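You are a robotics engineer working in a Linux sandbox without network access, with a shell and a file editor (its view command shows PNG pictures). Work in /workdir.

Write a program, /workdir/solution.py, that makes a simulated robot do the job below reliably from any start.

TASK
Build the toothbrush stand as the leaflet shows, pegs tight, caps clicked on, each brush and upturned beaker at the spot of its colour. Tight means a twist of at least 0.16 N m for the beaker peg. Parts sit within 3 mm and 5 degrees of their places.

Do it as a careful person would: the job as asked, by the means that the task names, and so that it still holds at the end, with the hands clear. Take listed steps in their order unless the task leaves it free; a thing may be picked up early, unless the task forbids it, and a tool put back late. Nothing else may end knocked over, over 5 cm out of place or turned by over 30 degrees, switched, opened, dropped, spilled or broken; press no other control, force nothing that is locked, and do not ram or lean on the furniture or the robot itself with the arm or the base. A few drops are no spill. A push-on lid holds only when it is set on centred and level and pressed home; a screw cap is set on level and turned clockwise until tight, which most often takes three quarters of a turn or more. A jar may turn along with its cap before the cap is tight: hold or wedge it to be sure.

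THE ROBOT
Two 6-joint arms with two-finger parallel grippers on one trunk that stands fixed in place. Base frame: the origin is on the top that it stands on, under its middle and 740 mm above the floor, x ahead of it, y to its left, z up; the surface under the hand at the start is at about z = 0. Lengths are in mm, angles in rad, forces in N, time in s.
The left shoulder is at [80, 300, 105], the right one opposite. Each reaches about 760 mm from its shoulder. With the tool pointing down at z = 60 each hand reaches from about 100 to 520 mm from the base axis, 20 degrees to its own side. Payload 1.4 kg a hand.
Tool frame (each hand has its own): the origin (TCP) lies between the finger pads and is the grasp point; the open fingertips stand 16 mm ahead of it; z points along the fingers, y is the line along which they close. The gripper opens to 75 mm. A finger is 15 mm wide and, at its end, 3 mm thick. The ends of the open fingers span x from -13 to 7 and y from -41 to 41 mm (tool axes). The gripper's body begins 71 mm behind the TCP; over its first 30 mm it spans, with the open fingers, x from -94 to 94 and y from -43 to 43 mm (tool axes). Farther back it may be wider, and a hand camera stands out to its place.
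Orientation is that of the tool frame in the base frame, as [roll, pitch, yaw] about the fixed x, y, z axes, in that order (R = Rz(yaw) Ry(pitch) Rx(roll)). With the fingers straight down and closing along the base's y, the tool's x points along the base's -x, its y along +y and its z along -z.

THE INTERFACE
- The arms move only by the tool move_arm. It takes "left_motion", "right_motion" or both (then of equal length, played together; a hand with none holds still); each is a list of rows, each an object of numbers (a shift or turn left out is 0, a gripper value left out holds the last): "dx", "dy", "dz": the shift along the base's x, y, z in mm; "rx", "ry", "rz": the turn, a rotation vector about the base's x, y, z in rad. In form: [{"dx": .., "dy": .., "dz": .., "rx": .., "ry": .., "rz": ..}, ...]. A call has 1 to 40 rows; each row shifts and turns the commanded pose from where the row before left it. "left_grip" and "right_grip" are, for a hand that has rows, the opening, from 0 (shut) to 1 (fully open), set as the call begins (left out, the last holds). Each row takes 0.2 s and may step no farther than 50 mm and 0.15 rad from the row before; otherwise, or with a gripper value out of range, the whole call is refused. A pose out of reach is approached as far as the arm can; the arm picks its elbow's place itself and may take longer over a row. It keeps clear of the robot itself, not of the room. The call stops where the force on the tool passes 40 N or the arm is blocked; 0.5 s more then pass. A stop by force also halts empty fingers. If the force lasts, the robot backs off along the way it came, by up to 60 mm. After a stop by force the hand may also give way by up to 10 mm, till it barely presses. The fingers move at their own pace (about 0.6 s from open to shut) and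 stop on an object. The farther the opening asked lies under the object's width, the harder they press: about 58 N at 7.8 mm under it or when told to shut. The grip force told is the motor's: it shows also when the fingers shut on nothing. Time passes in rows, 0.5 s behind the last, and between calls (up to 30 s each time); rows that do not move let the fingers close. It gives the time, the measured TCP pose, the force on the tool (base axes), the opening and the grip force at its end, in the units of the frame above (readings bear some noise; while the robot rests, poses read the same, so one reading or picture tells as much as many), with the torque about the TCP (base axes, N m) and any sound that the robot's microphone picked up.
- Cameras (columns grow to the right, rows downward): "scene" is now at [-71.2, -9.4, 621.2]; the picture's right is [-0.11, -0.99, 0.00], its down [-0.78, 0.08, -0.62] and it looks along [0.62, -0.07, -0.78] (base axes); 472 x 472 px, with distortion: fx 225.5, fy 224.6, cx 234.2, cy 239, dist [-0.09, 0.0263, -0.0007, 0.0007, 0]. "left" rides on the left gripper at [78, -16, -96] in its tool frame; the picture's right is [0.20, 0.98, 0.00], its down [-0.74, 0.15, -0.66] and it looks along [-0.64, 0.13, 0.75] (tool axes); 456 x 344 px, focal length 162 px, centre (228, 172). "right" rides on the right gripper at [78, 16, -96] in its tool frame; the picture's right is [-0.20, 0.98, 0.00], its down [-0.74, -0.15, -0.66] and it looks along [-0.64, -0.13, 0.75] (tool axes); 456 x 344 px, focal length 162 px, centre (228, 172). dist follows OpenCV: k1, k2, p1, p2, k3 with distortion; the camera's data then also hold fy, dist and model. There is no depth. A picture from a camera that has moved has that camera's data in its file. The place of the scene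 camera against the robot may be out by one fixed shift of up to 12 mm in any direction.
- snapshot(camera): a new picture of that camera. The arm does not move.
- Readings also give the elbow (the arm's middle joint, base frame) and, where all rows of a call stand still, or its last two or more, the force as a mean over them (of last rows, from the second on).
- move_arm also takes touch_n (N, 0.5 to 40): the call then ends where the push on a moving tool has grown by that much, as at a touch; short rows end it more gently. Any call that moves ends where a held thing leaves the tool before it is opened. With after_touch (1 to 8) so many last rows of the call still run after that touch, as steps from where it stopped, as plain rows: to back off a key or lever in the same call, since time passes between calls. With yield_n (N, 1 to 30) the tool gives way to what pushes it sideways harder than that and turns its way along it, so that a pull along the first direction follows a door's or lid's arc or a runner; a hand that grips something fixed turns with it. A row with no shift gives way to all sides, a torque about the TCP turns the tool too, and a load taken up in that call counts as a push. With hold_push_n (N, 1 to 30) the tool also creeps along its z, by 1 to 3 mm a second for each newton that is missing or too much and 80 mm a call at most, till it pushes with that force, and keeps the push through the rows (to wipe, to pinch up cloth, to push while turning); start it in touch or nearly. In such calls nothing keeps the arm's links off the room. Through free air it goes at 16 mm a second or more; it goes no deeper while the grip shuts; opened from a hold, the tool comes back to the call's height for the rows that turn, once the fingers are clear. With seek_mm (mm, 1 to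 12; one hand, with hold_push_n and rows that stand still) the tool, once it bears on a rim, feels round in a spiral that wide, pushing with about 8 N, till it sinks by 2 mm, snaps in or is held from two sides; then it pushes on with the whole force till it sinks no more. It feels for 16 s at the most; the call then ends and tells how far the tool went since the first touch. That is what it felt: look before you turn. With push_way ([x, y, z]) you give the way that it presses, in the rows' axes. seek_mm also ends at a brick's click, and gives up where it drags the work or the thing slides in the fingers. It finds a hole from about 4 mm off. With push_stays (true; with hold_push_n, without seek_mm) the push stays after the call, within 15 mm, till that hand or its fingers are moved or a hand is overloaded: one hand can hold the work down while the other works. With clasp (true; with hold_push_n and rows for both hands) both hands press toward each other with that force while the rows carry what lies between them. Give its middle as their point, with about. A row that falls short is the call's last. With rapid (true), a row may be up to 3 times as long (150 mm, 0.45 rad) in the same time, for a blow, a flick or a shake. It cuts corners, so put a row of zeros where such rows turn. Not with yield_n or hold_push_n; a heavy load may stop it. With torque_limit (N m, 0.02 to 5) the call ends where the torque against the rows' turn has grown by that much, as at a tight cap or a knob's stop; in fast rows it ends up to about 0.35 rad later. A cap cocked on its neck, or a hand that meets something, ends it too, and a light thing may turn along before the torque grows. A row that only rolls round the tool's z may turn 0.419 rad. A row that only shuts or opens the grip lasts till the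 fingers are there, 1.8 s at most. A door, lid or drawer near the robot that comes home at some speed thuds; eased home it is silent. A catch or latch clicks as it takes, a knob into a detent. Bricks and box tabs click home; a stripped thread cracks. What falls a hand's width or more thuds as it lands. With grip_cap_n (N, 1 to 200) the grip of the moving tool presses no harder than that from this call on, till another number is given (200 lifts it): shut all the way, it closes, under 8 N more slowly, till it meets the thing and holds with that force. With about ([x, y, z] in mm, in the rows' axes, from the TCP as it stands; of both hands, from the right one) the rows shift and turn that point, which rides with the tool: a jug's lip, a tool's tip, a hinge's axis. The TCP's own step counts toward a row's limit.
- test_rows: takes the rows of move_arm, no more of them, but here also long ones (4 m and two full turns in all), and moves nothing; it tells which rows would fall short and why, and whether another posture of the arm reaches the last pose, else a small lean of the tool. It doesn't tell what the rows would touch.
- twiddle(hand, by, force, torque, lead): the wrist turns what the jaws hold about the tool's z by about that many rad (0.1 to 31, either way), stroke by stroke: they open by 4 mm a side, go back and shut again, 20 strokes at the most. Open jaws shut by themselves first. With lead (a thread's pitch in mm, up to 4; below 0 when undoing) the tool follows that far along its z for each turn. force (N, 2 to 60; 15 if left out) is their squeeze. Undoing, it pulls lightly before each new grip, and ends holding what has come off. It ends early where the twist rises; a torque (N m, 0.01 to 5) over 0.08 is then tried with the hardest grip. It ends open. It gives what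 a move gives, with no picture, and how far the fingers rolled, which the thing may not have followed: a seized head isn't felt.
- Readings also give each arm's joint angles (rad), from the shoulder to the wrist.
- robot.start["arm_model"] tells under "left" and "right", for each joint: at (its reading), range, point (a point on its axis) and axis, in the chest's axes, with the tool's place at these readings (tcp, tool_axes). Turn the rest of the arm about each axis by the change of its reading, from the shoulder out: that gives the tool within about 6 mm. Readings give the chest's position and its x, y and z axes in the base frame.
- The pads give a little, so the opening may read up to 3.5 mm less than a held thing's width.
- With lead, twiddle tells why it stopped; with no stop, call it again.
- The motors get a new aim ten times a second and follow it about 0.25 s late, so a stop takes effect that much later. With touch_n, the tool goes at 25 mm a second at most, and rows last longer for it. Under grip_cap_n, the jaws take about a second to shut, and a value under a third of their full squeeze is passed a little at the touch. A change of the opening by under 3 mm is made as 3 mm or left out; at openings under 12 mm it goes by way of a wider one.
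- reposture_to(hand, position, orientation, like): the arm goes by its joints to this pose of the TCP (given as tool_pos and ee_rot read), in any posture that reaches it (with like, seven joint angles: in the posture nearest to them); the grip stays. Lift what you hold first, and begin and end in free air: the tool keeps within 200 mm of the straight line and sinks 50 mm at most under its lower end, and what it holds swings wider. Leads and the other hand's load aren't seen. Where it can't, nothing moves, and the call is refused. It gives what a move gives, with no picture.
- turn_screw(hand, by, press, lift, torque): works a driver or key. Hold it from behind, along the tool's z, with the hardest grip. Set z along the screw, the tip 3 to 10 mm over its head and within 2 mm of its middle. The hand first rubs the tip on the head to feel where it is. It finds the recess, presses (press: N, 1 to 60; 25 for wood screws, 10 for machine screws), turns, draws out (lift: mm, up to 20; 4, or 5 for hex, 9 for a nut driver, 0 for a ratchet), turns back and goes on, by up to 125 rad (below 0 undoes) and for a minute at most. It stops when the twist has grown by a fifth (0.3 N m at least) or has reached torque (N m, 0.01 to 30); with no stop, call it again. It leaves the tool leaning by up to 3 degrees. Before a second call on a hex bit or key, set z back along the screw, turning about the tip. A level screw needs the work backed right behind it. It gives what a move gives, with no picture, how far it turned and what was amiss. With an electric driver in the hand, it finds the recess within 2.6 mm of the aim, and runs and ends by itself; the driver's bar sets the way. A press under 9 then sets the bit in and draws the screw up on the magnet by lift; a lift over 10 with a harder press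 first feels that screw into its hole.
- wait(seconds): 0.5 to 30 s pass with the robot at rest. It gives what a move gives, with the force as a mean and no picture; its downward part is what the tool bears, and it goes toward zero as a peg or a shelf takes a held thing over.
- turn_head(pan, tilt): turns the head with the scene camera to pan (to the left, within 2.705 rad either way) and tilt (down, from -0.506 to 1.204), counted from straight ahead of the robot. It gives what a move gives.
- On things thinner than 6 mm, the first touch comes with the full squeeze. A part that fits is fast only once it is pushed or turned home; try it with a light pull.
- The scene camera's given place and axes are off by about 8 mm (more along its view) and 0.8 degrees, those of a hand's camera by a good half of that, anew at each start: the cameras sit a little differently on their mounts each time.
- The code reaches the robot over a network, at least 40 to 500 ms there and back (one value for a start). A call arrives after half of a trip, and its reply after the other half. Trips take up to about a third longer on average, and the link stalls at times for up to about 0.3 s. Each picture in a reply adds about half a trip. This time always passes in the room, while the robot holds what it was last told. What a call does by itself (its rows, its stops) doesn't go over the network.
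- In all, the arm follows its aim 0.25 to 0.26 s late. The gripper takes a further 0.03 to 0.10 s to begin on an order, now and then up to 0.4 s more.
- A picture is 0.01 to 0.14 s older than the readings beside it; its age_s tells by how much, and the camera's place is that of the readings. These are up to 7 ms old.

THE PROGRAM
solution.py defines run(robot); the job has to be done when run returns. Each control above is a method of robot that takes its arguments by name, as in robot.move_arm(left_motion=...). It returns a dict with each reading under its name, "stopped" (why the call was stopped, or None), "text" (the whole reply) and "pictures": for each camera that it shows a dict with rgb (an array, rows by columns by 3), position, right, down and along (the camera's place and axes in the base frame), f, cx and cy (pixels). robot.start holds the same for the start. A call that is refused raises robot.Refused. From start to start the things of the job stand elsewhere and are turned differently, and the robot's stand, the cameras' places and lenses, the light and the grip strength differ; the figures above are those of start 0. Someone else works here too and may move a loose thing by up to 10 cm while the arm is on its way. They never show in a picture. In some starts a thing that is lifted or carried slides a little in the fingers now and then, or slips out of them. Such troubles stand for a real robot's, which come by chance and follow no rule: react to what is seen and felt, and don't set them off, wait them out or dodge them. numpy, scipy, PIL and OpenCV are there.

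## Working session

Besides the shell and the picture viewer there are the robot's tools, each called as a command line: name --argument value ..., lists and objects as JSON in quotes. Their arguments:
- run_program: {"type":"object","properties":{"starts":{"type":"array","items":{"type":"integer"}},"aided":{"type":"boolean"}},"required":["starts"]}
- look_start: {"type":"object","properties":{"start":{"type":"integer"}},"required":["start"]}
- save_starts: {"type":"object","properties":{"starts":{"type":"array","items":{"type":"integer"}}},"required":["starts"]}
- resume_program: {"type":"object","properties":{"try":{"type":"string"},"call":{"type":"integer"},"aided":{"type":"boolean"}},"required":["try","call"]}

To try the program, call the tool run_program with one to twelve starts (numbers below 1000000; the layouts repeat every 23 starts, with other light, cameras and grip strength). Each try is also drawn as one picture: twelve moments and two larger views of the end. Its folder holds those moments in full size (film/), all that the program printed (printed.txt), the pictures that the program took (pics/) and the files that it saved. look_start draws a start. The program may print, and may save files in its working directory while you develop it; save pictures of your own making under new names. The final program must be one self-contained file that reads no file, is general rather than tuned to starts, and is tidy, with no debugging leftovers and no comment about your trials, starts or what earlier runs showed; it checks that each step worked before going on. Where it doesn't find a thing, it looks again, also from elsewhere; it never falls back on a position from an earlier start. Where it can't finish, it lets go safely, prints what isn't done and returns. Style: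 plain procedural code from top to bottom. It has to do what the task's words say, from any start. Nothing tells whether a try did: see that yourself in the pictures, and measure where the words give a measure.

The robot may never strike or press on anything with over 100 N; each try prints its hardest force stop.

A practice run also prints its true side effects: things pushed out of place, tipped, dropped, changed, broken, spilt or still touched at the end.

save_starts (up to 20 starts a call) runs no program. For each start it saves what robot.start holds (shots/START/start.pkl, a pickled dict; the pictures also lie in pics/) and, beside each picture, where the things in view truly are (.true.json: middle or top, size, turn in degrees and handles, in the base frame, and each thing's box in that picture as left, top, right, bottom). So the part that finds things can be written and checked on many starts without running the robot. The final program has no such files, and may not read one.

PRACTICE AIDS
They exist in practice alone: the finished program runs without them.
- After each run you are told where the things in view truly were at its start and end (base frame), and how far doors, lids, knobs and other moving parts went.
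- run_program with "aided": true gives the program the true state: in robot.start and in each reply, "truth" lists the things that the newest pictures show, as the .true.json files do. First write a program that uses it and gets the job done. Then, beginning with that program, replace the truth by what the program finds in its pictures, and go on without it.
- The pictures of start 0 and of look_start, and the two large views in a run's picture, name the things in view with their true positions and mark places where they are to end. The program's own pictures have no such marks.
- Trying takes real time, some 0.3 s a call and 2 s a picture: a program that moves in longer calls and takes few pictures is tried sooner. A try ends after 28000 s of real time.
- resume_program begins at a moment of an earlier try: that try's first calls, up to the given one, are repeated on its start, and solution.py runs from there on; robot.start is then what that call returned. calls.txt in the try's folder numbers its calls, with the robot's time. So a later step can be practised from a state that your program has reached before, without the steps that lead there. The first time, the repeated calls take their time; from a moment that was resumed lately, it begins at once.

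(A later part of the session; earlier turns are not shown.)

```bash
cd /workdir; wc -l src/*.py; ls runs | tail -12; cat src/a_geometry.py src/b_parts.py src/c_arm.py
```

```text
   117 src/a_geometry.py
   128 src/b_parts.py
   122 src/c_arm.py
   126 src/d_filter.py
   233 src/e_vision.py
   141 src/f_find.py
   113 src/g_plan.py
   183 src/h_move.py
   240 src/i_survey.py
   128 src/j_grasp.py
   496 src/k_steps.py
    31 src/y_setup.py
    13 src/z_run.py
  2071 total
028_start10
028_start12
028_start18
028_start9
029_start38
029_start40
029_start46
029_start50
029_start59
029_start60
029_start62
029_start66
"""Builds the toothbrush stand with two arms.

Every thing is a few convex solids whose outlines are fitted to the pictures. One Kalman
filter holds the places of the things together with the errors of arms and cameras.
Lengths are in mm, angles in rad, and a pose is a 4 x 4 matrix.
"""
from types import SimpleNamespace as Bag

import cv2
import numpy as np
from numpy.linalg import inv, norm
from scipy.ndimage import binary_fill_holes, label
from scipy.optimize import linear_sum_assignment
from scipy.sparse.csgraph import dijkstra
from scipy.spatial.distance import cdist
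from scipy.spatial.transform import Rotation

PI = np.pi
X, Y, Z = 0, 1, 2
RANDOM = np.random.default_rng(0)
cv2.setNumThreads(1)


# ---------------------------------------------------------------- geometry

def pose_of(rotation, position):
    pose = np.zeros(np.broadcast_shapes(np.shape(rotation)[:-2], np.shape(position)[:-1]) + (4, 4))
    pose[..., :3, :3], pose[..., :3, 3], pose[..., 3, 3] = rotation, position, 1
    return pose


def shift(x=0.0, y=0.0, z=0.0):
    return pose_of(np.eye(3), np.stack(np.broadcast_arrays(x, y, z), -1))


def turn(axis, angle):
    i, j = (axis + 1) % 3, (axis + 2) % 3
    pose = np.zeros(np.shape(angle) + (4, 4))
    pose[..., i, i] = pose[..., j, j] = np.cos(angle)
    pose[..., j, i] = np.sin(angle)
    pose[..., i, j] = -pose[..., j, i]
    pose[..., axis, axis] = pose[..., 3, 3] = 1
    return pose


def twist(step):
    """The pose for a shift followed by a rotation vector."""
    step = np.asarray(step, float)
    return pose_of(Rotation.from_rotvec(step[..., 3:]).as_matrix(), step[..., :3])


def untwist(pose):
    return np.concatenate([pose[..., :3, 3], Rotation.from_matrix(pose[..., :3, :3]).as_rotvec()], -1)


def adjoint(pose):
    """Takes a small twist from the pose's own axes to those of its parent."""
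    (x, y, z), rotation = pose[:3, 3], pose[:3, :3]
    out = np.zeros((6, 6))
    out[:3, :3] = out[3:, 3:] = rotation
    out[:3, 3:] = np.array([[0, -z, y], [z, 0, -x], [-y, x, 0]]) @ rotation
    return out


def carry(pose, points):
    return np.asarray(points) @ np.swapaxes(pose[..., :3, :3], -1, -2) + (
        pose[..., None, :3, 3] if pose.ndim > 2 else pose[:3, 3])


def unit(vectors):
    return vectors / (norm(vectors, axis=-1, keepdims=True) + 1e-12)


def loft(low, high, role="body"):
    """The convex solid between two polygons.

    A "body" has its thing's paint, and so has a "smooth" one, which shows no creases. A "mark" is a hole or a
    spot on a face. A "blind" solid is only in the way.
    """
    low, high = np.array(low, float), np.array(high, float)
    n = len(low)
    i, j = np.arange(n), (np.arange(n) + 1) % n
    corners = np.r_[low, high]
    centre = corners.mean(0)
    middles = np.r_[(low + low[j] + high + high[j]) / 4, [low.mean(0), high.mean(0)]]
    ends = [np.cross(end[1] - end[0], end[2] - end[1]) for end in (low, high)]
    normals = unit(np.r_[np.cross(low[j] - low + high[j] - high, high - low + high[j] - low[j]), ends])
    normals *= np.sign(((middles - centre) * normals).sum(1))[:, None]
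    edges = np.r_[np.c_[i, j, i, 0 * i + n], np.c_[i + n, j + n, i, 0 * i + n + 1], np.c_[j, j + n, i, j]]
    return Bag(corners=corners, centre=centre, radius=norm(corners - centre, axis=1).max(), middles=middles,
               normals=normals, offsets=(normals * middles).sum(1), edges=edges, role=role, faint=False,
               sharp=(normals[edges[:, 2]] * normals[edges[:, 3]]).sum(1) < 0.7)


def box(x, y, low, high, length, width, role="body"):
    ring = np.array([(-1, -1), (1, -1), (1, 1), (-1, 1)]) * [length / 2, width / 2] + [x, y]
    return loft(np.c_[ring, [low] * 4], np.c_[ring, [high] * 4], role)


def cone(x, y, low, high, lower_width, upper_width, role="body"):
    angles = np.arange(24) * PI / 12
    ring = np.c_[np.cos(angles), np.sin(angles)] * 0.503
    return loft(np.c_[ring * lower_width + [x, y], [low] * 24], np.c_[ring * upper_width + [x, y], [high] * 24], role)


def faint(solid):
    """A solid whose edges often do not show, so that it tells nothing when they are missing."""
    solid.faint = True
    return solid


def disc(x, y, z, width):
    return cone(x, y, z - 0.02, z + 0.02, width, width, "mark")


def patch(x, y, z, length, width):
    return box(x, y, z - 0.02, z + 0.02, length, width, "mark")


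# ---------------------------------------------------------------- the parts

# Ranges of red-over-blue, greenness and lightness, as logarithms taken against the table.
PAINTS = {
    "table": [(-0.06, 0.05), (-0.02, 0.02), (-0.8, 0.6)],
    "cream": [(0.37, 0.55), (0.0, 0.06), (-0.8, 0.9)],
    "white": [(0.24, 0.35), (-0.01, 0.03), (-0.3, 0.9)],
    "paper": [(0.33, 0.45), (-0.01, 0.03), (-0.3, 0.9)],
    "dark": [(-0.1, 0.45), (-0.1, 0.1), (-4.0, -0.62)],
    "wood": [(0.68, 1.05), (0.02, 0.15), (-1.5, 0.5)],
    "green": [(0.05, 0.3), (0.27, 0.5), (-1.2, 0.5)],
    "orange": [(1.08, 2.0), (0.0, 0.18), (-1.2, 0.7)],
    "yellow": [(1.0, 2.5), (0.27, 0.85), (-1.2, 0.7)],
    "pink": [(0.35, 0.7), (-0.45, -0.22), (-0.6, 0.7)],
    "red": [(0.95, 2.0), (-0.7, -0.28), (-1.4, 0.3)],
}
MODEL_ERROR = np.array([0.15, 0.15, 0.15, 0.0015, 0.0015, 0.0015])
TIGHT, THREAD, SPARE, PATIENCE = 0.16, 8 * PI, 7.0, 30
FOOT_TOP, SOCKET_X, STUD_X, BRUSH_X, BRUSH_Z = 20.5, 86.0, 145.3, (-54, -18, 18, 54), 17.7

SPOTS = np.array([(x, -31.8, FOOT_TOP) for x in BRUSH_X] + [(x, -36.3, FOOT_TOP) for x in (-STUD_X, STUD_X)])
SPOT_PAINTS = ["red", "yellow", "pink", "dark", "green", "orange"]

FOOT = [box(0, 0, 0.5, FOOT_TOP, 359.7, 89.6), patch(0, 0, FOOT_TOP, 141.4, 33.25)] \
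    + [disc(x, -31.8, FOOT_TOP, 13.6) for x in BRUSH_X] \
    + [solid for side in (-1, 1) for solid in (
        patch(side * SOCKET_X, 0, FOOT_TOP, 12.7, 12.7), disc(side * STUD_X, -36.3, FOOT_TOP, 12.8),
        cone(side * STUD_X, 0, FOOT_TOP, 31, 6, 6, "blind"))]
LEAFLET = [loft(*[[(x, -96, 0), (x, 57, 265), (x, -93, 0)] for x in (-210, 210)], "smooth"),
           loft(*[[(x, -90, 0), (x, 50, 250), (x, 96, 0)] for x in (-150, 150)], "blind")]
HOLDER = [box(0, 0, 0.5, 20, 109.7, 39.9)]
RACK = [box(0, 0, 0.5, 50, 168.2, 39.7)]
DISH = [box(0, 0, 0.5, 18.2, 140, 32)] + [disc(x, 0, 18.2, 15.3) for x in BRUSH_X]
POST = [box(0, 0, 0, 13, 12, 12), cone(0, 0, 13, 93.3, 18.7, 18.7), cone(0, 0, 93.3, 114.3, 8.85, 8.85)]
BRIDGE = [box(0, 0, 0.5, 12, 203.7, 33.65)] + [disc(x, 0, 12, 16.55) for x in BRUSH_X] \
    + [disc(x, 0, 12, 9.3) for x in (-SOCKET_X, SOCKET_X)]
CAP = [cone(0, 0, 0.5, 16.5, 20.6, 20.9)]
PEG = [cone(0, 0, 0, 12.2, 27.85, 27.85), cone(0, 0, 12.2, 82.5, 11.6, 11.6), cone(0, 0, 82.5, 94.9, 34.8, 34.8)]
BEAKER = [cone(0, 0, 0, 82.7, 55.65, 47.1, "smooth"), cone(0, 0, 82.7, 86.4, 47.1, 43.4, "smooth")]
BRUSH = [cone(0, 0, 3.4, 97, 11.4, 11.4, "smooth"), cone(0, 0, 0.8, 3.4, 8.6, 11.4, "smooth"),
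         faint(cone(0, 0, 97, 119.9, 11.4, 11.4, "smooth")), cone(0, 0, 119.9, 156.1, 11.4, 3.5, "smooth"),
         faint(box(0, 0.65, 156.1, 185, 10.5, 2.6, "smooth")), box(0, -6.5, 157, 183, 10, 11, "blind"),
         faint(box(-0.22, -5.95, 97.4, 118.6, 5.55, 0.7, "mark"))]


def lying(lower_radius, upper_radius, span, start=0.0):
    """A round thing on its side, resting on two rims that are span apart; the lower one is at height start on it."""
    return shift(z=lower_radius * np.cos(np.arctan2(upper_radius - lower_radius, span))) \
        @ turn(Y, PI / 2 - np.arctan2(upper_radius - lower_radius, span)) @ shift(z=-start)


def upside_down(height):
    return shift(z=height) @ turn(X, PI)


def surface_points(solids, spacing):
    """Points along all edges of the solids, thinned out to about the given spacing."""
    points = []
    for solid in solids:
        for start, end in solid.corners[solid.edges[:, :2]] if solid.role != "mark" else []:
            points += list(np.linspace(start, end, 2 + int(norm(end - start) / spacing)))
    kept = [points[0]]
    for point in points:
        if norm(kept - point, axis=1).min() > 0.6 * spacing:
            kept.append(point)
    return np.array(kept)


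def kind(solids, symmetry, rests=(), spacing=9.0, coarse=1, holds=(), turns=24, squeeze=200, vague=0.0):
    """A kind of thing. It looks the same in symmetry many turns about its z, and starts in the first of its rests.

    Each hold is (x, z, width, reach, cost): a point of the thing that comes between the pads, reach mm ahead of the TCP.
    One picture leaves the distance of a thin thing vague by a share of it.
    """
    return Bag(solids=solids, symmetry=symmetry, rests=list(rests) or [shift()], coarse=coarse, holds=holds, turns=turns,
               squeeze=squeeze, vague=vague, grasps=None,
               points=surface_points(solids[:1] if coarse > 1 else solids, spacing))


KINDS = {
    "foot": kind(FOOT, 1, spacing=25),
    "leaflet": kind(LEAFLET, 1, spacing=40, coarse=15),
    "rack": kind(RACK, 2),
    "holder": kind(HOLDER, 2),
    "dish": kind(DISH, 2, holds=[(x, 13, 32, 10, abs(x) / 100) for x in (0, -30, 30, -58, 58)], turns=2),
    "post": kind(POST, 4, [lying(9.4, 9.4, 80) @ turn(Z, roll) for roll in np.arange(6) * PI / 12],
                 holds=[(0, 75, 19, 4, 0), (0, 75, 19, 8, 1.5)]),
    "bridge": kind(BRIDGE, 2, holds=[(x, 8, 34, 10, abs(x) / 100) for x in (0, -36, 36, -68, 68)], turns=2),
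    "cap": kind(CAP, 24, holds=[(0, 10, 21, 9, 0)]),
    "peg": kind(PEG, 24, [lying(14, 18, 82.5), shift(), upside_down(94.9)],
                holds=[(0, 88.7, 35.5, 4, 0), (0, 88.7, 35.5, -3, 0), (0, 45, 12, 8, 0)]),
    "beaker": kind(BEAKER, 24, [shift(), lying(27.8, 23.5, 82.7), upside_down(86.4)], holds=[(0, 66, 49, 4, 0)],
                   squeeze=14, vague=0.004),
    "brush": kind(BRUSH, 1, [lying(5.7, 5.7, 100) @ turn(Z, roll) for roll in (0, PI)],
                  holds=[(0, 113, 11.5, 6, 0), (0, 113, 11.5, 9, 1.5)], vague=0.03),
}
INVENTORY = [("foot", "cream"), ("leaflet", "paper"), ("rack", "wood"), ("holder", "wood"), ("post", "wood"),
             ("post", "wood"), ("brush", "red"), ("brush", "yellow"), ("brush", "pink"), ("brush", "dark"),
             ("bridge", "wood"), ("dish", "white"), ("beaker", "green"), ("beaker", "orange"), ("peg", "white"),
             ("peg", "white"), ("cap", "dark"), ("cap", "dark")]
FIXTURES = {"post": ("holder", (-28, 28), 7.0), "brush": ("rack", (-60, -20, 20, 60), 4.8)}


def joint(rims=(), ends=((0, 0, 0),), tilts=(-0.3, 0.6), care=0.5, play=(0.3, 0.003, 0.03), spiral=0.5, pivot=None):
    """How a thing goes into its place.

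    Its ends pass rims at these heights over the place, with the hand tilted to it by no more than tilts. Let go,
    it rests with some play: sideways, in tilt and in yaw. A deep joint is a loose one that is entered far from the hand;
    the thing stands best in it with its pivot on the joint's axis.
    """
    return Bag(rims=rims, lift=max([24] + [rim + 14 for rim in rims]), ends=np.array(ends, float), tilts=tilts, care=care,
               play=play, spiral=spiral, deep=pivot is not None, pivot=pivot)


JOINTS = {
    "table": joint(tilts=(-PI, PI), care=0, play=(1, 0.01, 0.02)),
    "holder": joint([13], tilts=(-PI, PI), care=0),
    "rack": joint([46], tilts=(-0.3, 1.35), care=0, play=(1, 0.02, 0.1), spiral=0.8, pivot=(0, 1, 0)),
    "dish": joint([6], [(-70, 0, 0), (70, 0, 0)], play=(0.5, 0.003, 0.005)),
    "post": joint([13], tilts=(-0.55, 1.35)),
    "bridge": joint([21], [(-SOCKET_X, 0, 0), (SOCKET_X, 0, 0)], play=(0.5, 0.003, 0.004), spiral=0.8),
    "cap": joint([9], play=(0.5, 0.01, 0), spiral=0.9),
    "peg": joint([10.5], tilts=(0, 0)),
    "beaker": joint([84], tilts=(-0.6, 1.35), play=(1, 0, 0), spiral=1.5, pivot=(0, 0, 85)),
    "brush": joint([94.8, 15], tilts=(-0.3, 1.35), care=1.5, play=(1, 0.015, 0.12), spiral=1.2, pivot=(0, 0.8, 10)),
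}


# ---------------------------------------------------------------- the arms

UPPER_ARM, FOREARM, CRANK, WRIST = 264.1, 252.3, 0.2407, 72.9
LINKS = [shift(), shift(x=20), shift(z=UPPER_ARM), shift(-FOREARM * np.sin(CRANK), 0, FOREARM * np.cos(CRANK)),
         shift(z=WRIST), shift()]
AXES = [Z, Y, Y, Y, X, Z]
FLANGE_TO_TCP = shift(44, 0, 167.7)
LOWEST = np.array([-2.93, -1.45, 0.35, -1.47, -1.35, -1.98])
HIGHEST = np.array([2.93, 1.95, 2.9, 1.475, 1.35, 1.98])
LEEWAY, OUTWARD_SWING = 0.03, 2.5
FRICTION = np.array([0.008, 0.017, 0.013, 0.010, 0.011, 0.012])
STIFFNESS = np.array([80, 80, 80, 10, 10, 10]) * 1000.0
BACKLASH = np.array([0.0026, 0.0008, 0.0004, 0.001, 0.002, 0.0028])
WANDER = np.array([0.001, 0.001, 0.0012, 0.002, 0.002, 0.002])
FULL_GAP = 75.0

# Balls (x, y, z, radius) that cover the robot: per link in its frame, the hand in the tool's, a finger from its pad.
LINK_BALLS = [(1, 0, 0, z, 41) for z in (40, 85, 130, 175)] + [(1, 0, 0, 215, 50)] \
    + [(2, x, y, z, 46) for x, z in ((0, 0), (-55, 25)) for y in (-22, 22)] \
    + [(2, -60, 0, z, 39) for z in (75, 115, 155, 195)] \
    + [(3, 0, 0, 0, 44), (3, -35, 0, 30, 38), (3, -52, 0, 73, 40)]
HAND_BALLS = [(-44, 0, z, 35) for z in (-168, -140, -115)] + [(x, y, -88, 25) for x in (-68, -20) for y in (-18, 18)] \
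    + [(x, y, -76, 14) for x in (-82, -44, -4) for y in (-32, 32)]
CAMERA_BALLS = [(86, 17, -104, 21), (58, 12, -110, 13), (32, 8, -113, 13), (6, 4, -116, 13)]
FINGER_BALLS = [(2, 1.5, 13, 3), (3, 2, 7, 4), (-4, 2, 7, 4), (2, 2.5, -1, 5), (-10, 2.5, -1, 5)] \
    + [(x, y, -12, 6.5) for x, y in ((1, 1.5), (-10, 0), (-21, -2))] + [(x, y, -26, 9) for x, y in ((-1, 3), (-18, -1), (-33, -4))] \
    + [(x, y, -42, 12) for x, y in ((-3, 7), (-28, -1), (-50, -6))] \
    + [(x, y, -59, 14) for x, y in ((-3, 13), (-30, 6), (-58, 0), (-85, -6))]
# Cuts through a finger: z, its camera side, its back edge, its thickness.
FINGER_CUTS = [(12.1, 6.2, -4.8, 2.65), (0, 6.9, -16, 4.5), (-15, 7.4, -25.9, 6.7), (-35, 8.5, -39.4, 13.7), (-58, 9, -90, 30)]


def chain(base, joints):
    """The frames of the six links and of the tool."""
    frames, pose = [], base
    for k in range(6):
        pose = pose @ LINKS[k] @ turn(AXES[k], joints[..., k])
        frames.append(pose)
    return frames + [pose @ FLANGE_TO_TCP]


def solve(base, tool):
    """The joint angles for tool poses, NaN where they are out of reach."""
    flange = inv(base) @ tool @ inv(FLANGE_TO_TCP)
    x, y, z = np.moveaxis(flange[..., :3, 3], -1, 0)
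    swing = np.arctan2(y, x)
    hand = turn(Z, -swing) @ flange
    pitch = (np.arctan2(hand[..., 0, 2], hand[..., 2, 2]) + 1) % (2 * PI) - 1
    out, up = np.hypot(x, y) - 20 - WRIST * np.sin(pitch), z - WRIST * np.cos(pitch)
    cosine = (out ** 2 + up ** 2 - UPPER_ARM ** 2 - FOREARM ** 2) / (2 * UPPER_ARM * FOREARM)
    bend = np.arccos(np.where(np.abs(cosine) <= 1, cosine, np.nan))
    shoulder = np.arctan2(out, up) - np.arctan2(FOREARM * np.sin(bend), UPPER_ARM + FOREARM * cosine)
    return np.stack([swing, shoulder, bend + CRANK, pitch - shoulder - bend - CRANK,
                     -np.arcsin(np.clip(hand[..., 1, 2], -1, 1)), np.arctan2(hand[..., 1, 0], hand[..., 1, 1])], -1)


def weights(joints):
    """The torque of gravity on each joint, in N m."""
    pitch = joints[..., 1:4].sum(-1)
    wrist = (0.79 + 0.47 * np.cos(joints[..., 4])) * np.sin(pitch)
    elbow = wrist + 4.8 * np.sin(joints[..., 1] + joints[..., 2] - CRANK)
    side = 0.47 * np.sin(joints[..., 4]) * np.cos(pitch)
    return np.stack([0 * side, elbow + 7.8 * np.sin(joints[..., 1]), elbow, wrist, side, 0 * side], -1)


def joint_errors(arm, joints):
    offset, sag, wander = arm.errors.reshape(3, 6)
    return offset + sag * weights(joints) + wander


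def true_frames(arm, joints):
    return chain(arm.base.pose, joints + joint_errors(arm, joints))


def tool_now(arm):
    return true_frames(arm, arm.joints)[6]


def joints_for(arm, tool, leeway=LEEWAY, lean=0.2):
    """What the joints read when the tool truly has these poses; NaN beyond their limits.

    Where the wrist cannot bend down far enough, the tool leans outward, by up to lean.
    """
    def readings(tool):
        joints = solve(arm.base.pose, tool)
        return joints - joint_errors(arm, joints - arm.errors[:6])

    joints, leant, rate = readings(tool), 0, 1.5
    outward = turn(Z, np.nan_to_num(joints[..., 0]))
    for _ in range(3):
        bend = np.nan_to_num(joints[..., 3])
        step = np.clip(leant + (bend - HIGHEST[3] - leeway + 0.005) / rate, 0, lean) - leant
        if not step.any():
            break
        leant = leant + step
        joints = readings(pose_of((outward @ turn(Y, -leant) @ inv(outward) @ tool)[..., :3, :3], tool[..., :3, 3]))
        rate = np.clip((bend - np.nan_to_num(joints[..., 3])) / (step + 1e-9), 0.4, 5)
    within = (joints > LOWEST - leeway) & (joints < HIGHEST + leeway) & (arm.sign * joints[..., :1] > -OUTWARD_SWING)
    return np.where(within.all(-1, keepdims=True), joints, np.nan)


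def hand_balls(arm, gap):
    finger = np.array(FINGER_BALLS) + [0, gap / 2, 0, 0]
    return np.r_[HAND_BALLS, np.array(CAMERA_BALLS) * [1, arm.sign, 1, 1], finger, finger * [1, -1, 1, 1]]


def robot_balls(arm, joints, on_tool):
    """Centres and radii of the balls on the links, followed by those on the tool."""
    frames, links = true_frames(arm, joints), np.array(LINK_BALLS, float)
    centres = [carry(frames[k], links[links[:, 0] == k, 1:4]) for k in (1, 2, 3)] + [carry(frames[6], on_tool[:, :3])]
    return np.concatenate(centres, -2), np.r_[links[:, 4], on_tool[:, 3]]


def hand_solids(gap):
    solids = [box(-42, 0, -101, -58, 104, 130, "blind"), cone(-44, 0, -170, -101, 62, 62, "blind")]
    for side in (-1, 1):
        cuts = [[(front, side * gap / 2, z), (front, side * (gap / 2 + thickness), z), (back, side * gap / 2, z)]
                for z, front, back, thickness in FINGER_CUTS]
        solids += [loft(cuts[k], cuts[k + 1], "smooth" if k < 3 else "blind") for k in range(4)]
    return solids
```

```bash
cd /workdir; cat src/h_move.py src/j_grasp.py
```

```text
# ---------------------------------------------------------------- moving

class Setback(Exception):
    """A step did not go as it should."""


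class NoWay(Setback):
    """A posture cannot be reached; nothing has moved."""


def pose_in(reply, side):
    return pose_of(Rotation.from_euler("xyz", reply[side + "_ee_rot"]).as_matrix(), np.array(reply[side + "_tool_pos"]))


def note_joints(arm, reading):
    """The motors' readings run ahead of the links by the backlash, on the side that they pull to."""
    joints = reading - BACKLASH * np.clip(2 * (arm.aim - reading) / FRICTION, -1, 1)
    let_wander(arm, norm(joints - arm.joints))
    arm.joints = joints


def note(arm, reply):
    arm.reply, arm.gap = reply, reply[arm.side + "_finger_gap"]
    tool = pose_in(reply, arm.side)
    if reply["stopped"]:
        arm.command = tool
    arm.aim = solve(arm.shoulder, arm.command)
    note_joints(arm, solve(arm.shoulder, tool))
    arm.clicked |= "snap" in reply["text"] or "click" in reply["text"]
    for cap in named("cap") if "pop" in reply["text"] else []:
        cap.place = None


def check_grip(arm):
    """Notices when a held thing has left the fingers."""
    thing = arm.held
    if thing and arm.reply["stopped"]:
        note(arm, world.robot.wait(seconds=1))
    if thing and arm.gap < arm.move.width - 6:
        arm.held = thing.holder = None
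        lose(thing, tool_now(arm)[:3, 3])
        raise Setback("the %s slipped out of the fingers" % thing.name)


def take_command(arm):
    """Makes the commanded pose a known one again, after a call that shifted it by itself."""
    arm.command = chain(arm.shoulder, np.clip(arm.joints + arm.lag.mean(0), LOWEST, HIGHEST))[6]
    try:
        note(arm, world.robot.reposture_to(hand=arm.side, position=arm.command[:3, 3].tolist(),
                                           orientation=Rotation.from_matrix(arm.command[:3, :3]).as_euler("xyz").tolist()))
    except world.robot.Refused:
        note(arm, world.robot.wait(seconds=0.5))


def send(arm, aims, gap=None, **options):
    """Commands joint angles, one row each unless it is too long. True if the call ran to its end."""
    rows = []
    for pose in chain(arm.shoulder, np.clip(aims, LOWEST - 0.058, HIGHEST + 0.058))[6]:
        last = rows[-1][1] if rows else arm.command
        step = np.r_[pose[:3, 3] - last[:3, 3], untwist(pose @ inv(last))[3:]]
        count = 1 + int(max(norm(step[:3]) / 49, norm(step[3:]) / 0.148))
        for k in range(1, count + 1):
            reached = pose_of(twist(step * k / count)[:3, :3] @ last[:3, :3], last[:3, 3] + step[:3] * k / count)
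            rows.append((dict(zip(("dx", "dy", "dz", "rx", "ry", "rz"), (step / count).tolist())), reached))
    if gap is not None:
        options[arm.side + "_grip"] = float(np.clip(gap / FULL_GAP, 0, 1))
    for first in range(0, len(rows), 40):
        options[arm.side + "_motion"] = [row for row, _ in rows[first:first + 40]]
        arm.command = rows[first:first + 40][-1][1]
        reply = world.robot.move_arm(**options)
        note(arm, reply)
        if "out of reach" in reply["text"]:
            take_command(arm)
        check_grip(arm)
        if reply["stopped"] or "out of reach" in reply["text"]:
            return False
    return True


def glide(arm, path, gap=None, free=True, **options):
    """Follows joint angles, each joint aimed ahead by what friction holds it back. In free air that lag is learnt."""
    start, aims, aim, anchor = arm.joints, [], arm.aim, arm.joints
    ways = np.zeros(6)
    for joints in path:
        moving = np.abs(joints - anchor) * LEVERS > np.where(np.sign(joints - anchor) == ways, 0, 0.6)
        ways = np.where(moving, np.sign(joints - anchor), ways)
        anchor = np.where(moving, joints, anchor)
        aim = np.where(moving, joints + np.where(ways > 0, arm.lag[1], arm.lag[0]), aim)
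        aims.append(aim)
    done = send(arm, aims + aims[-1:] * 2, gap, **options)
    if done and free:
        for side, way in enumerate((-1, 1)):
            slid = (ways == way) & (way * (arm.joints - start) > 0.004)
            lag = way * np.clip(way * (arm.aim - arm.joints), 0, 3 * FRICTION)
            arm.lag[side] += 0.4 * slid * (lag - arm.lag[side])
    print("      glide", ((arm.joints - path[-1]) * 1e3).round(1), ((arm.aim - arm.joints) * 1e3).round(1), ways, ((path[-1] - start) * 1e3).round(), weights(arm.joints).round(1), file=GLIDES)  # dev
    return done


def drive(arm, goal, gap=None):
    """Takes the arm round all known things to a posture."""
    way = route(arm, goal, arm.gap if gap is None else gap)
    if way is None:
        raise NoWay("no clear way for the %s arm" % arm.side)
    arm.parked = False
    legs = [a + (b - a) * np.sin(np.linspace(0, PI / 2, 4 + int(travel(a, b) / 45))[1:, None]) ** 2 for a, b in zip(way, way[1:])]
    if not glide(arm, np.concatenate(legs), gap):
        raise Setback("the %s arm was stopped on its way" % arm.side)


def park(arm):
    if not arm.parked:
        drive(arm, arm.rest)
        arm.parked, arm.watching = True, False


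def go(arm, goal, gap=None):
    """Drives to a posture once the other arm has made way."""
    if arm.watching:
        park(arm)
    park(other_arm(arm))
    drive(arm, goal, gap)


def reach(arm, tool):
    joints = joints_for(arm, tool)
    if np.isnan(joints).any():
        raise NoWay("out of the %s arm's reach" % arm.side)
    return joints


def between(start, goal, shares):
    """Poses on the straight way from one pose to another."""
    steps = np.array(shares)[:, None] * np.r_[goal[:3, 3] - start[:3, 3], untwist(goal @ inv(start))[3:]]
    return pose_of(twist(steps)[:, :3, :3] @ start[:3, :3], start[:3, 3] + steps[:, :3])


def slide(arm, goal, pace=6.0, gap=None, **options):
    """Moves the tool in a straight line, by about pace mm a row."""
    way = untwist(inv(tool_now(arm)) @ goal)
    count = 1 + int(max(norm(way[:3]), 150 * norm(way[3:])) / pace)
    return glide(arm, reach(arm, between(tool_now(arm), goal, np.arange(1, count + 1) / count)), gap, **options)


def back_off(arm, distance):
    """Draws the tool back along itself, as far as the arm reaches."""
    path = joints_for(arm, tool_now(arm) @ shift(z=-np.linspace(0, distance, 2 + int(distance / 6))[1:]), 0.058, 0.4)
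    if not np.isnan(path).all():
        glide(arm, path[~np.isnan(path[:, 0])])


def levers(arm, joints, point):
    """How a point that rides on the tool moves with each joint."""
    frames = true_frames(arm, joints)
    return np.array([np.cross(frames[k][:3, AXES[k]], point - frames[k][:3, 3]) for k in range(6)])


def swoop(arm, tool, point, beyond):
    """Comes down through a pose of the tool from just above it, with care for one point.

    Creeping joints stick and jump, so four of them get there first, all from one side, and only two do the descent.
    """
    joints, up = reach(arm, tool), np.zeros(6)
    up[2:4] = np.linalg.lstsq(levers(arm, joints, point)[2:4].T, [0, 0, 1], rcond=0.12)[0]
    aside = -0.01 * (up == 0)
    path = [joints + share * aside + height * up for share, height in ((1, 7), (1, 7), (0.5, 6))]
    glide(arm, path + [joints + height * up for height in np.linspace(5, -beyond, int(3 + beyond / 2))], free=False)


def rub(arm, path, point, force):
    """Follows joint angles while bearing down with a force at a point."""
    glide(arm, [joints + levers(arm, joints, point) @ [0, 0, -force] / STIFFNESS for joints in path], free=False)


def press(arm, pose, force, rows=6):
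    """Aims so that the held thing, once at a pose, bears there with a force. A tremor keeps the joints from sticking."""
    joints = reach(arm, pose @ inv(arm.held.pose))
    aim = joints + arm.lag.mean(0) + levers(arm, joints, pose[:3, 3]) @ force / STIFFNESS
    size = (arm.lag[1] - arm.lag[0]) / 2 + [1, 0.5, 0.5, 2, 2, 1] / LEVERS
    waves = np.sin(RANDOM.uniform(0, 2 * PI, 6) + np.arange(rows)[:, None] * RANDOM.uniform(1.3, 2.2, 6))
    send(arm, np.r_[aim + size * waves, [aim]])


# ---------------------------------------------------------------- choosing grasps

def grasps_of(kind):
    """All ways to hold a kind of thing, by hold and tilt, and by the turn about its z."""
    if kind.grasps is None:
        tilts = np.arange(-24, 24) * PI / 24
        x, z, width, reach, cost, tilt = np.array([hold + (tilt,) for hold in kind.holds for tilt in tilts]).T
        poses = turn(Z, np.arange(kind.turns) * 2 * PI / kind.turns) \
            @ (shift(x, 0, z) @ turn(Y, tilt) @ turn(X, PI) @ shift(z=-reach))[:, None]
        points = carry(inv(poses), kind.points)
        ahead, across, depth = np.moveaxis(points, -1, 0)
        cuts = np.array(FINGER_CUTS)[::-1]
        between = (depth < 16) & (ahead < 10) & (ahead > np.interp(depth, cuts[:, 0], cuts[:, 2]) - 2)
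        balls = np.array(HAND_BALLS + CAMERA_BALLS + [(x, -y, z, r) for x, y, z, r in CAMERA_BALLS])
        fits = ((np.abs(across) * between).max(2) < width[:, None] / 2 + 1.5) \
            & ((norm(points[..., None, :] - balls[:, :3], axis=-1) - balls[:, 3]).min((2, 3)) > 4)
        kind.grasps = Bag(poses=poses, tilt=tilt, width=width, back=np.maximum(28 - (depth * between).min(2), 40),
                          cost=np.where(fits, cost[:, None], np.inf))
    return kind.grasps


def assess(arm, thing, pose, joint):
    """The cost of each grasp for taking a thing from a pose or leaving it there."""
    grasps = grasps_of(thing.kind)
    tools = pose @ grasps.poses
    tilt = grasps.tilt[:, None]
    allowed = (tools[..., 2, 2] < -0.2) & (tilt > joint.tilts[0] - 0.01) & (tilt < joint.tilts[1] + 0.01)
    costs = np.where(allowed, grasps.cost + joint.care * np.abs(tilt), np.inf)
    k = np.nonzero(costs < np.inf)
    stations = [shift(z=height) @ tools[k] for height in (0, 8, joint.lift / 2, joint.lift)] \
        + [tools[k] @ shift(z=-share * grasps.back[k]) for share in (0.5, 1)]
    joints = joints_for(arm, np.array(stations), -LEEWAY, np.array([0, 0.03, 0.07, 0.15, 0.15, 0.35])[:, None])
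    reached = ~np.isnan(joints).any((0, 2))
    strain = 0.3 * joints[0, :, 4] ** 2 + 0.05 * joints[0, :, 5] ** 2 + 8 * np.maximum(0.75 - joints[..., 2].min(0), 0) \
        + 8 * np.maximum(np.abs(joints[..., 4:]).max(0) - HIGHEST[4:] + 0.2, 0).sum(1)
    costs[k] += np.where(reached, 0.5 * (1 + tools[k][:, 2, 2]) + strain, np.inf)
    for width in np.unique(grasps.width[k[0][reached]]):
        some = reached & (grasps.width[k[0]] == width)
        room = clearance(arm, joints[:, some].reshape(-1, 6), width + 2 * SPARE, ignoring=thing).reshape(6, -1)
        room[:2] = np.minimum(room[:2], clearance(arm, joints[:2, some].reshape(-1, 6), width, ignoring=thing).reshape(2, -1))
        costs[k[0][some], k[1][some]] += np.where(room.min(0) > 0.5, (2 / (np.maximum(room, 0) + 1)).sum(0), np.inf)
    return costs


def site(thing, pose, joint, support, blocked=()):
    """A pose of a thing with the costs of both arms. Grasps that its symmetry makes alike count as their best one.

    On its stud, a peg costs the more the fewer of them there are, as the strokes get short.
    """
    costs = np.array([assess(arm, thing, pose, joint) for arm in world.arms])
    for side, hold, copy in blocked:
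        costs[side, max(hold - 1, 0):hold + 2, np.arange(copy - 2, copy + 3) % thing.kind.turns] += 1
        costs[side, hold, copy] += 2
    if joint is JOINTS["peg"]:
        costs += 40 / np.maximum((costs < np.inf).sum(2, keepdims=True), 1)
    costs = costs.reshape(2, costs.shape[1], thing.kind.symmetry, -1)
    return Bag(pose=pose, joint=joint, support=support, costs=costs.min(2), copies=costs.argmin(2))


def stopovers(thing, count):
    """Where a thing could be set down to be gripped anew: at random on bare table, or a brush in a free hole."""
    others = [other for other in obstacles() if other is not thing]
    if thing.name == "brush":
        _, holes, depth = FIXTURES["brush"]
        rack, foot = named("rack")[0], named("foot")[0]
        for pose, joint, support in [(rack.pose @ shift(x, 0, depth), JOINTS["rack"], rack) for x in holes] \
                + [(foot.pose @ shift(x, 0, BRUSH_Z), JOINTS["brush"], foot) for x in BRUSH_X]:
            if all(norm(other.pose[:3, 3] - pose[:3, 3]) > 15 for other in named("brush") if other.pose is not None):
                yield from ((pose @ turn(Z, yaw), joint, support) for yaw in np.arange(8) * PI / 4)
        return
    points = table_points()
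    points = points[np.min([distances(points + [0, 0, 5], other) for other in others], 0) > 50]
    nearness = np.exp(-(norm(points - named("foot")[0].pose[:3, 3], axis=1) / 220) ** 2)
    for point in RANDOM.choice(points, count, p=nearness / nearness.sum()):
        rest = thing.kind.rests[RANDOM.integers(len(thing.kind.rests))]
        pose = shift(*point) @ turn(Z, RANDOM.uniform(-PI, PI)) @ shift(*-carry(rest, thing.points).mean(0)[:2]) @ rest
        outline = carry(pose, thing.points)
        if min(distances(outline, other).min() for other in others) > 25 and all(over_table(p, 60) for p in outline[::10]):
            yield pose, JOINTS["table"], None


def plan(thing, place, count):
    """The first move on the cheapest way to a place on the foot, with stopovers unless count is 0; or None."""
    foot = named("foot")[0]
    if thing.engaged and norm(thing.pose[:3, 3] - (foot.pose @ place)[:3, 3]) > 20:
        return None
    sites = [site(thing, thing.pose, thing.joint, thing.support, thing.missed),
             site(thing, foot.pose @ place, JOINTS[thing.name], foot, thing.failed)]
    if not all((entry.costs < np.inf).any() for entry in sites):
        return None
    sites += [site(thing, *stop) for stop in thing.stops + (list(stopovers(thing, count)) if count and not thing.engaged else [])]
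    table = np.array([entry.costs.ravel() for entry in sites])
    moves = np.array([(row + table).min(1) for row in table]) + 5
    totals, onward = dijkstra(np.where(moves < np.inf, moves, 0), indices=1, return_predecessors=True)
    if totals[0] == np.inf:
        return None
    start, end, later = sites[0], sites[onward[0]], onward[onward[0]]
    k = np.unravel_index((start.costs + end.costs).argmin(), start.costs.shape)
    grasps, period = grasps_of(thing.kind), start.costs.shape[2]
    which, turns = (k[1], start.copies[k] * period + k[2]), end.copies[k] - start.copies[k]
    support, goal = end.support, end.pose @ turn(Z, turns * 2 * PI / thing.kind.symmetry)
    return Bag(thing=thing, arm=world.arms[k[0]], key=(k[0],) + which, end_key=k[:2] + (end.copies[k] * period + k[2],),
               grasp=grasps.poses[which], back=grasps.back[which],
               width=grasps.width[k[1]], opening=grasps.width[k[1]] + 2 * SPARE, tilt=grasps.tilt[k[1]],
               support=support, goal=inv(support.pose) @ goal if support else goal, joint=end.joint,
               place=place if end is sites[1] else None, cost=totals[0], retries=0,
               stops=[(sites[later].pose, sites[later].joint, sites[later].support)] if later > 1 else [])


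def choose(tasks):
    """The best next move for any of some things with their places.

    A brush that needs a stopover goes first, while holes are still free, and one that stands in a wrong hole goes on.
    """
    tasks = [task for task in tasks if task[0].support is named("foot")[0]] or tasks
    moves = [plan(thing, place, 0) for thing, place in tasks]
    awkward = [task for task, move in zip(tasks, moves) if not move and (task[0].name == "brush" or not any(moves))]
    for count in (60, 150, 300):
        for thing, place in awkward:
            move = plan(thing, place, count)
            if move:
                return move
        if any(moves):
            return min(filter(None, moves), key=lambda move: move.cost)
    look_closely(tasks[0][0])
    raise Setback("no way to take the %s to its place" % tasks[0][0].name)
```

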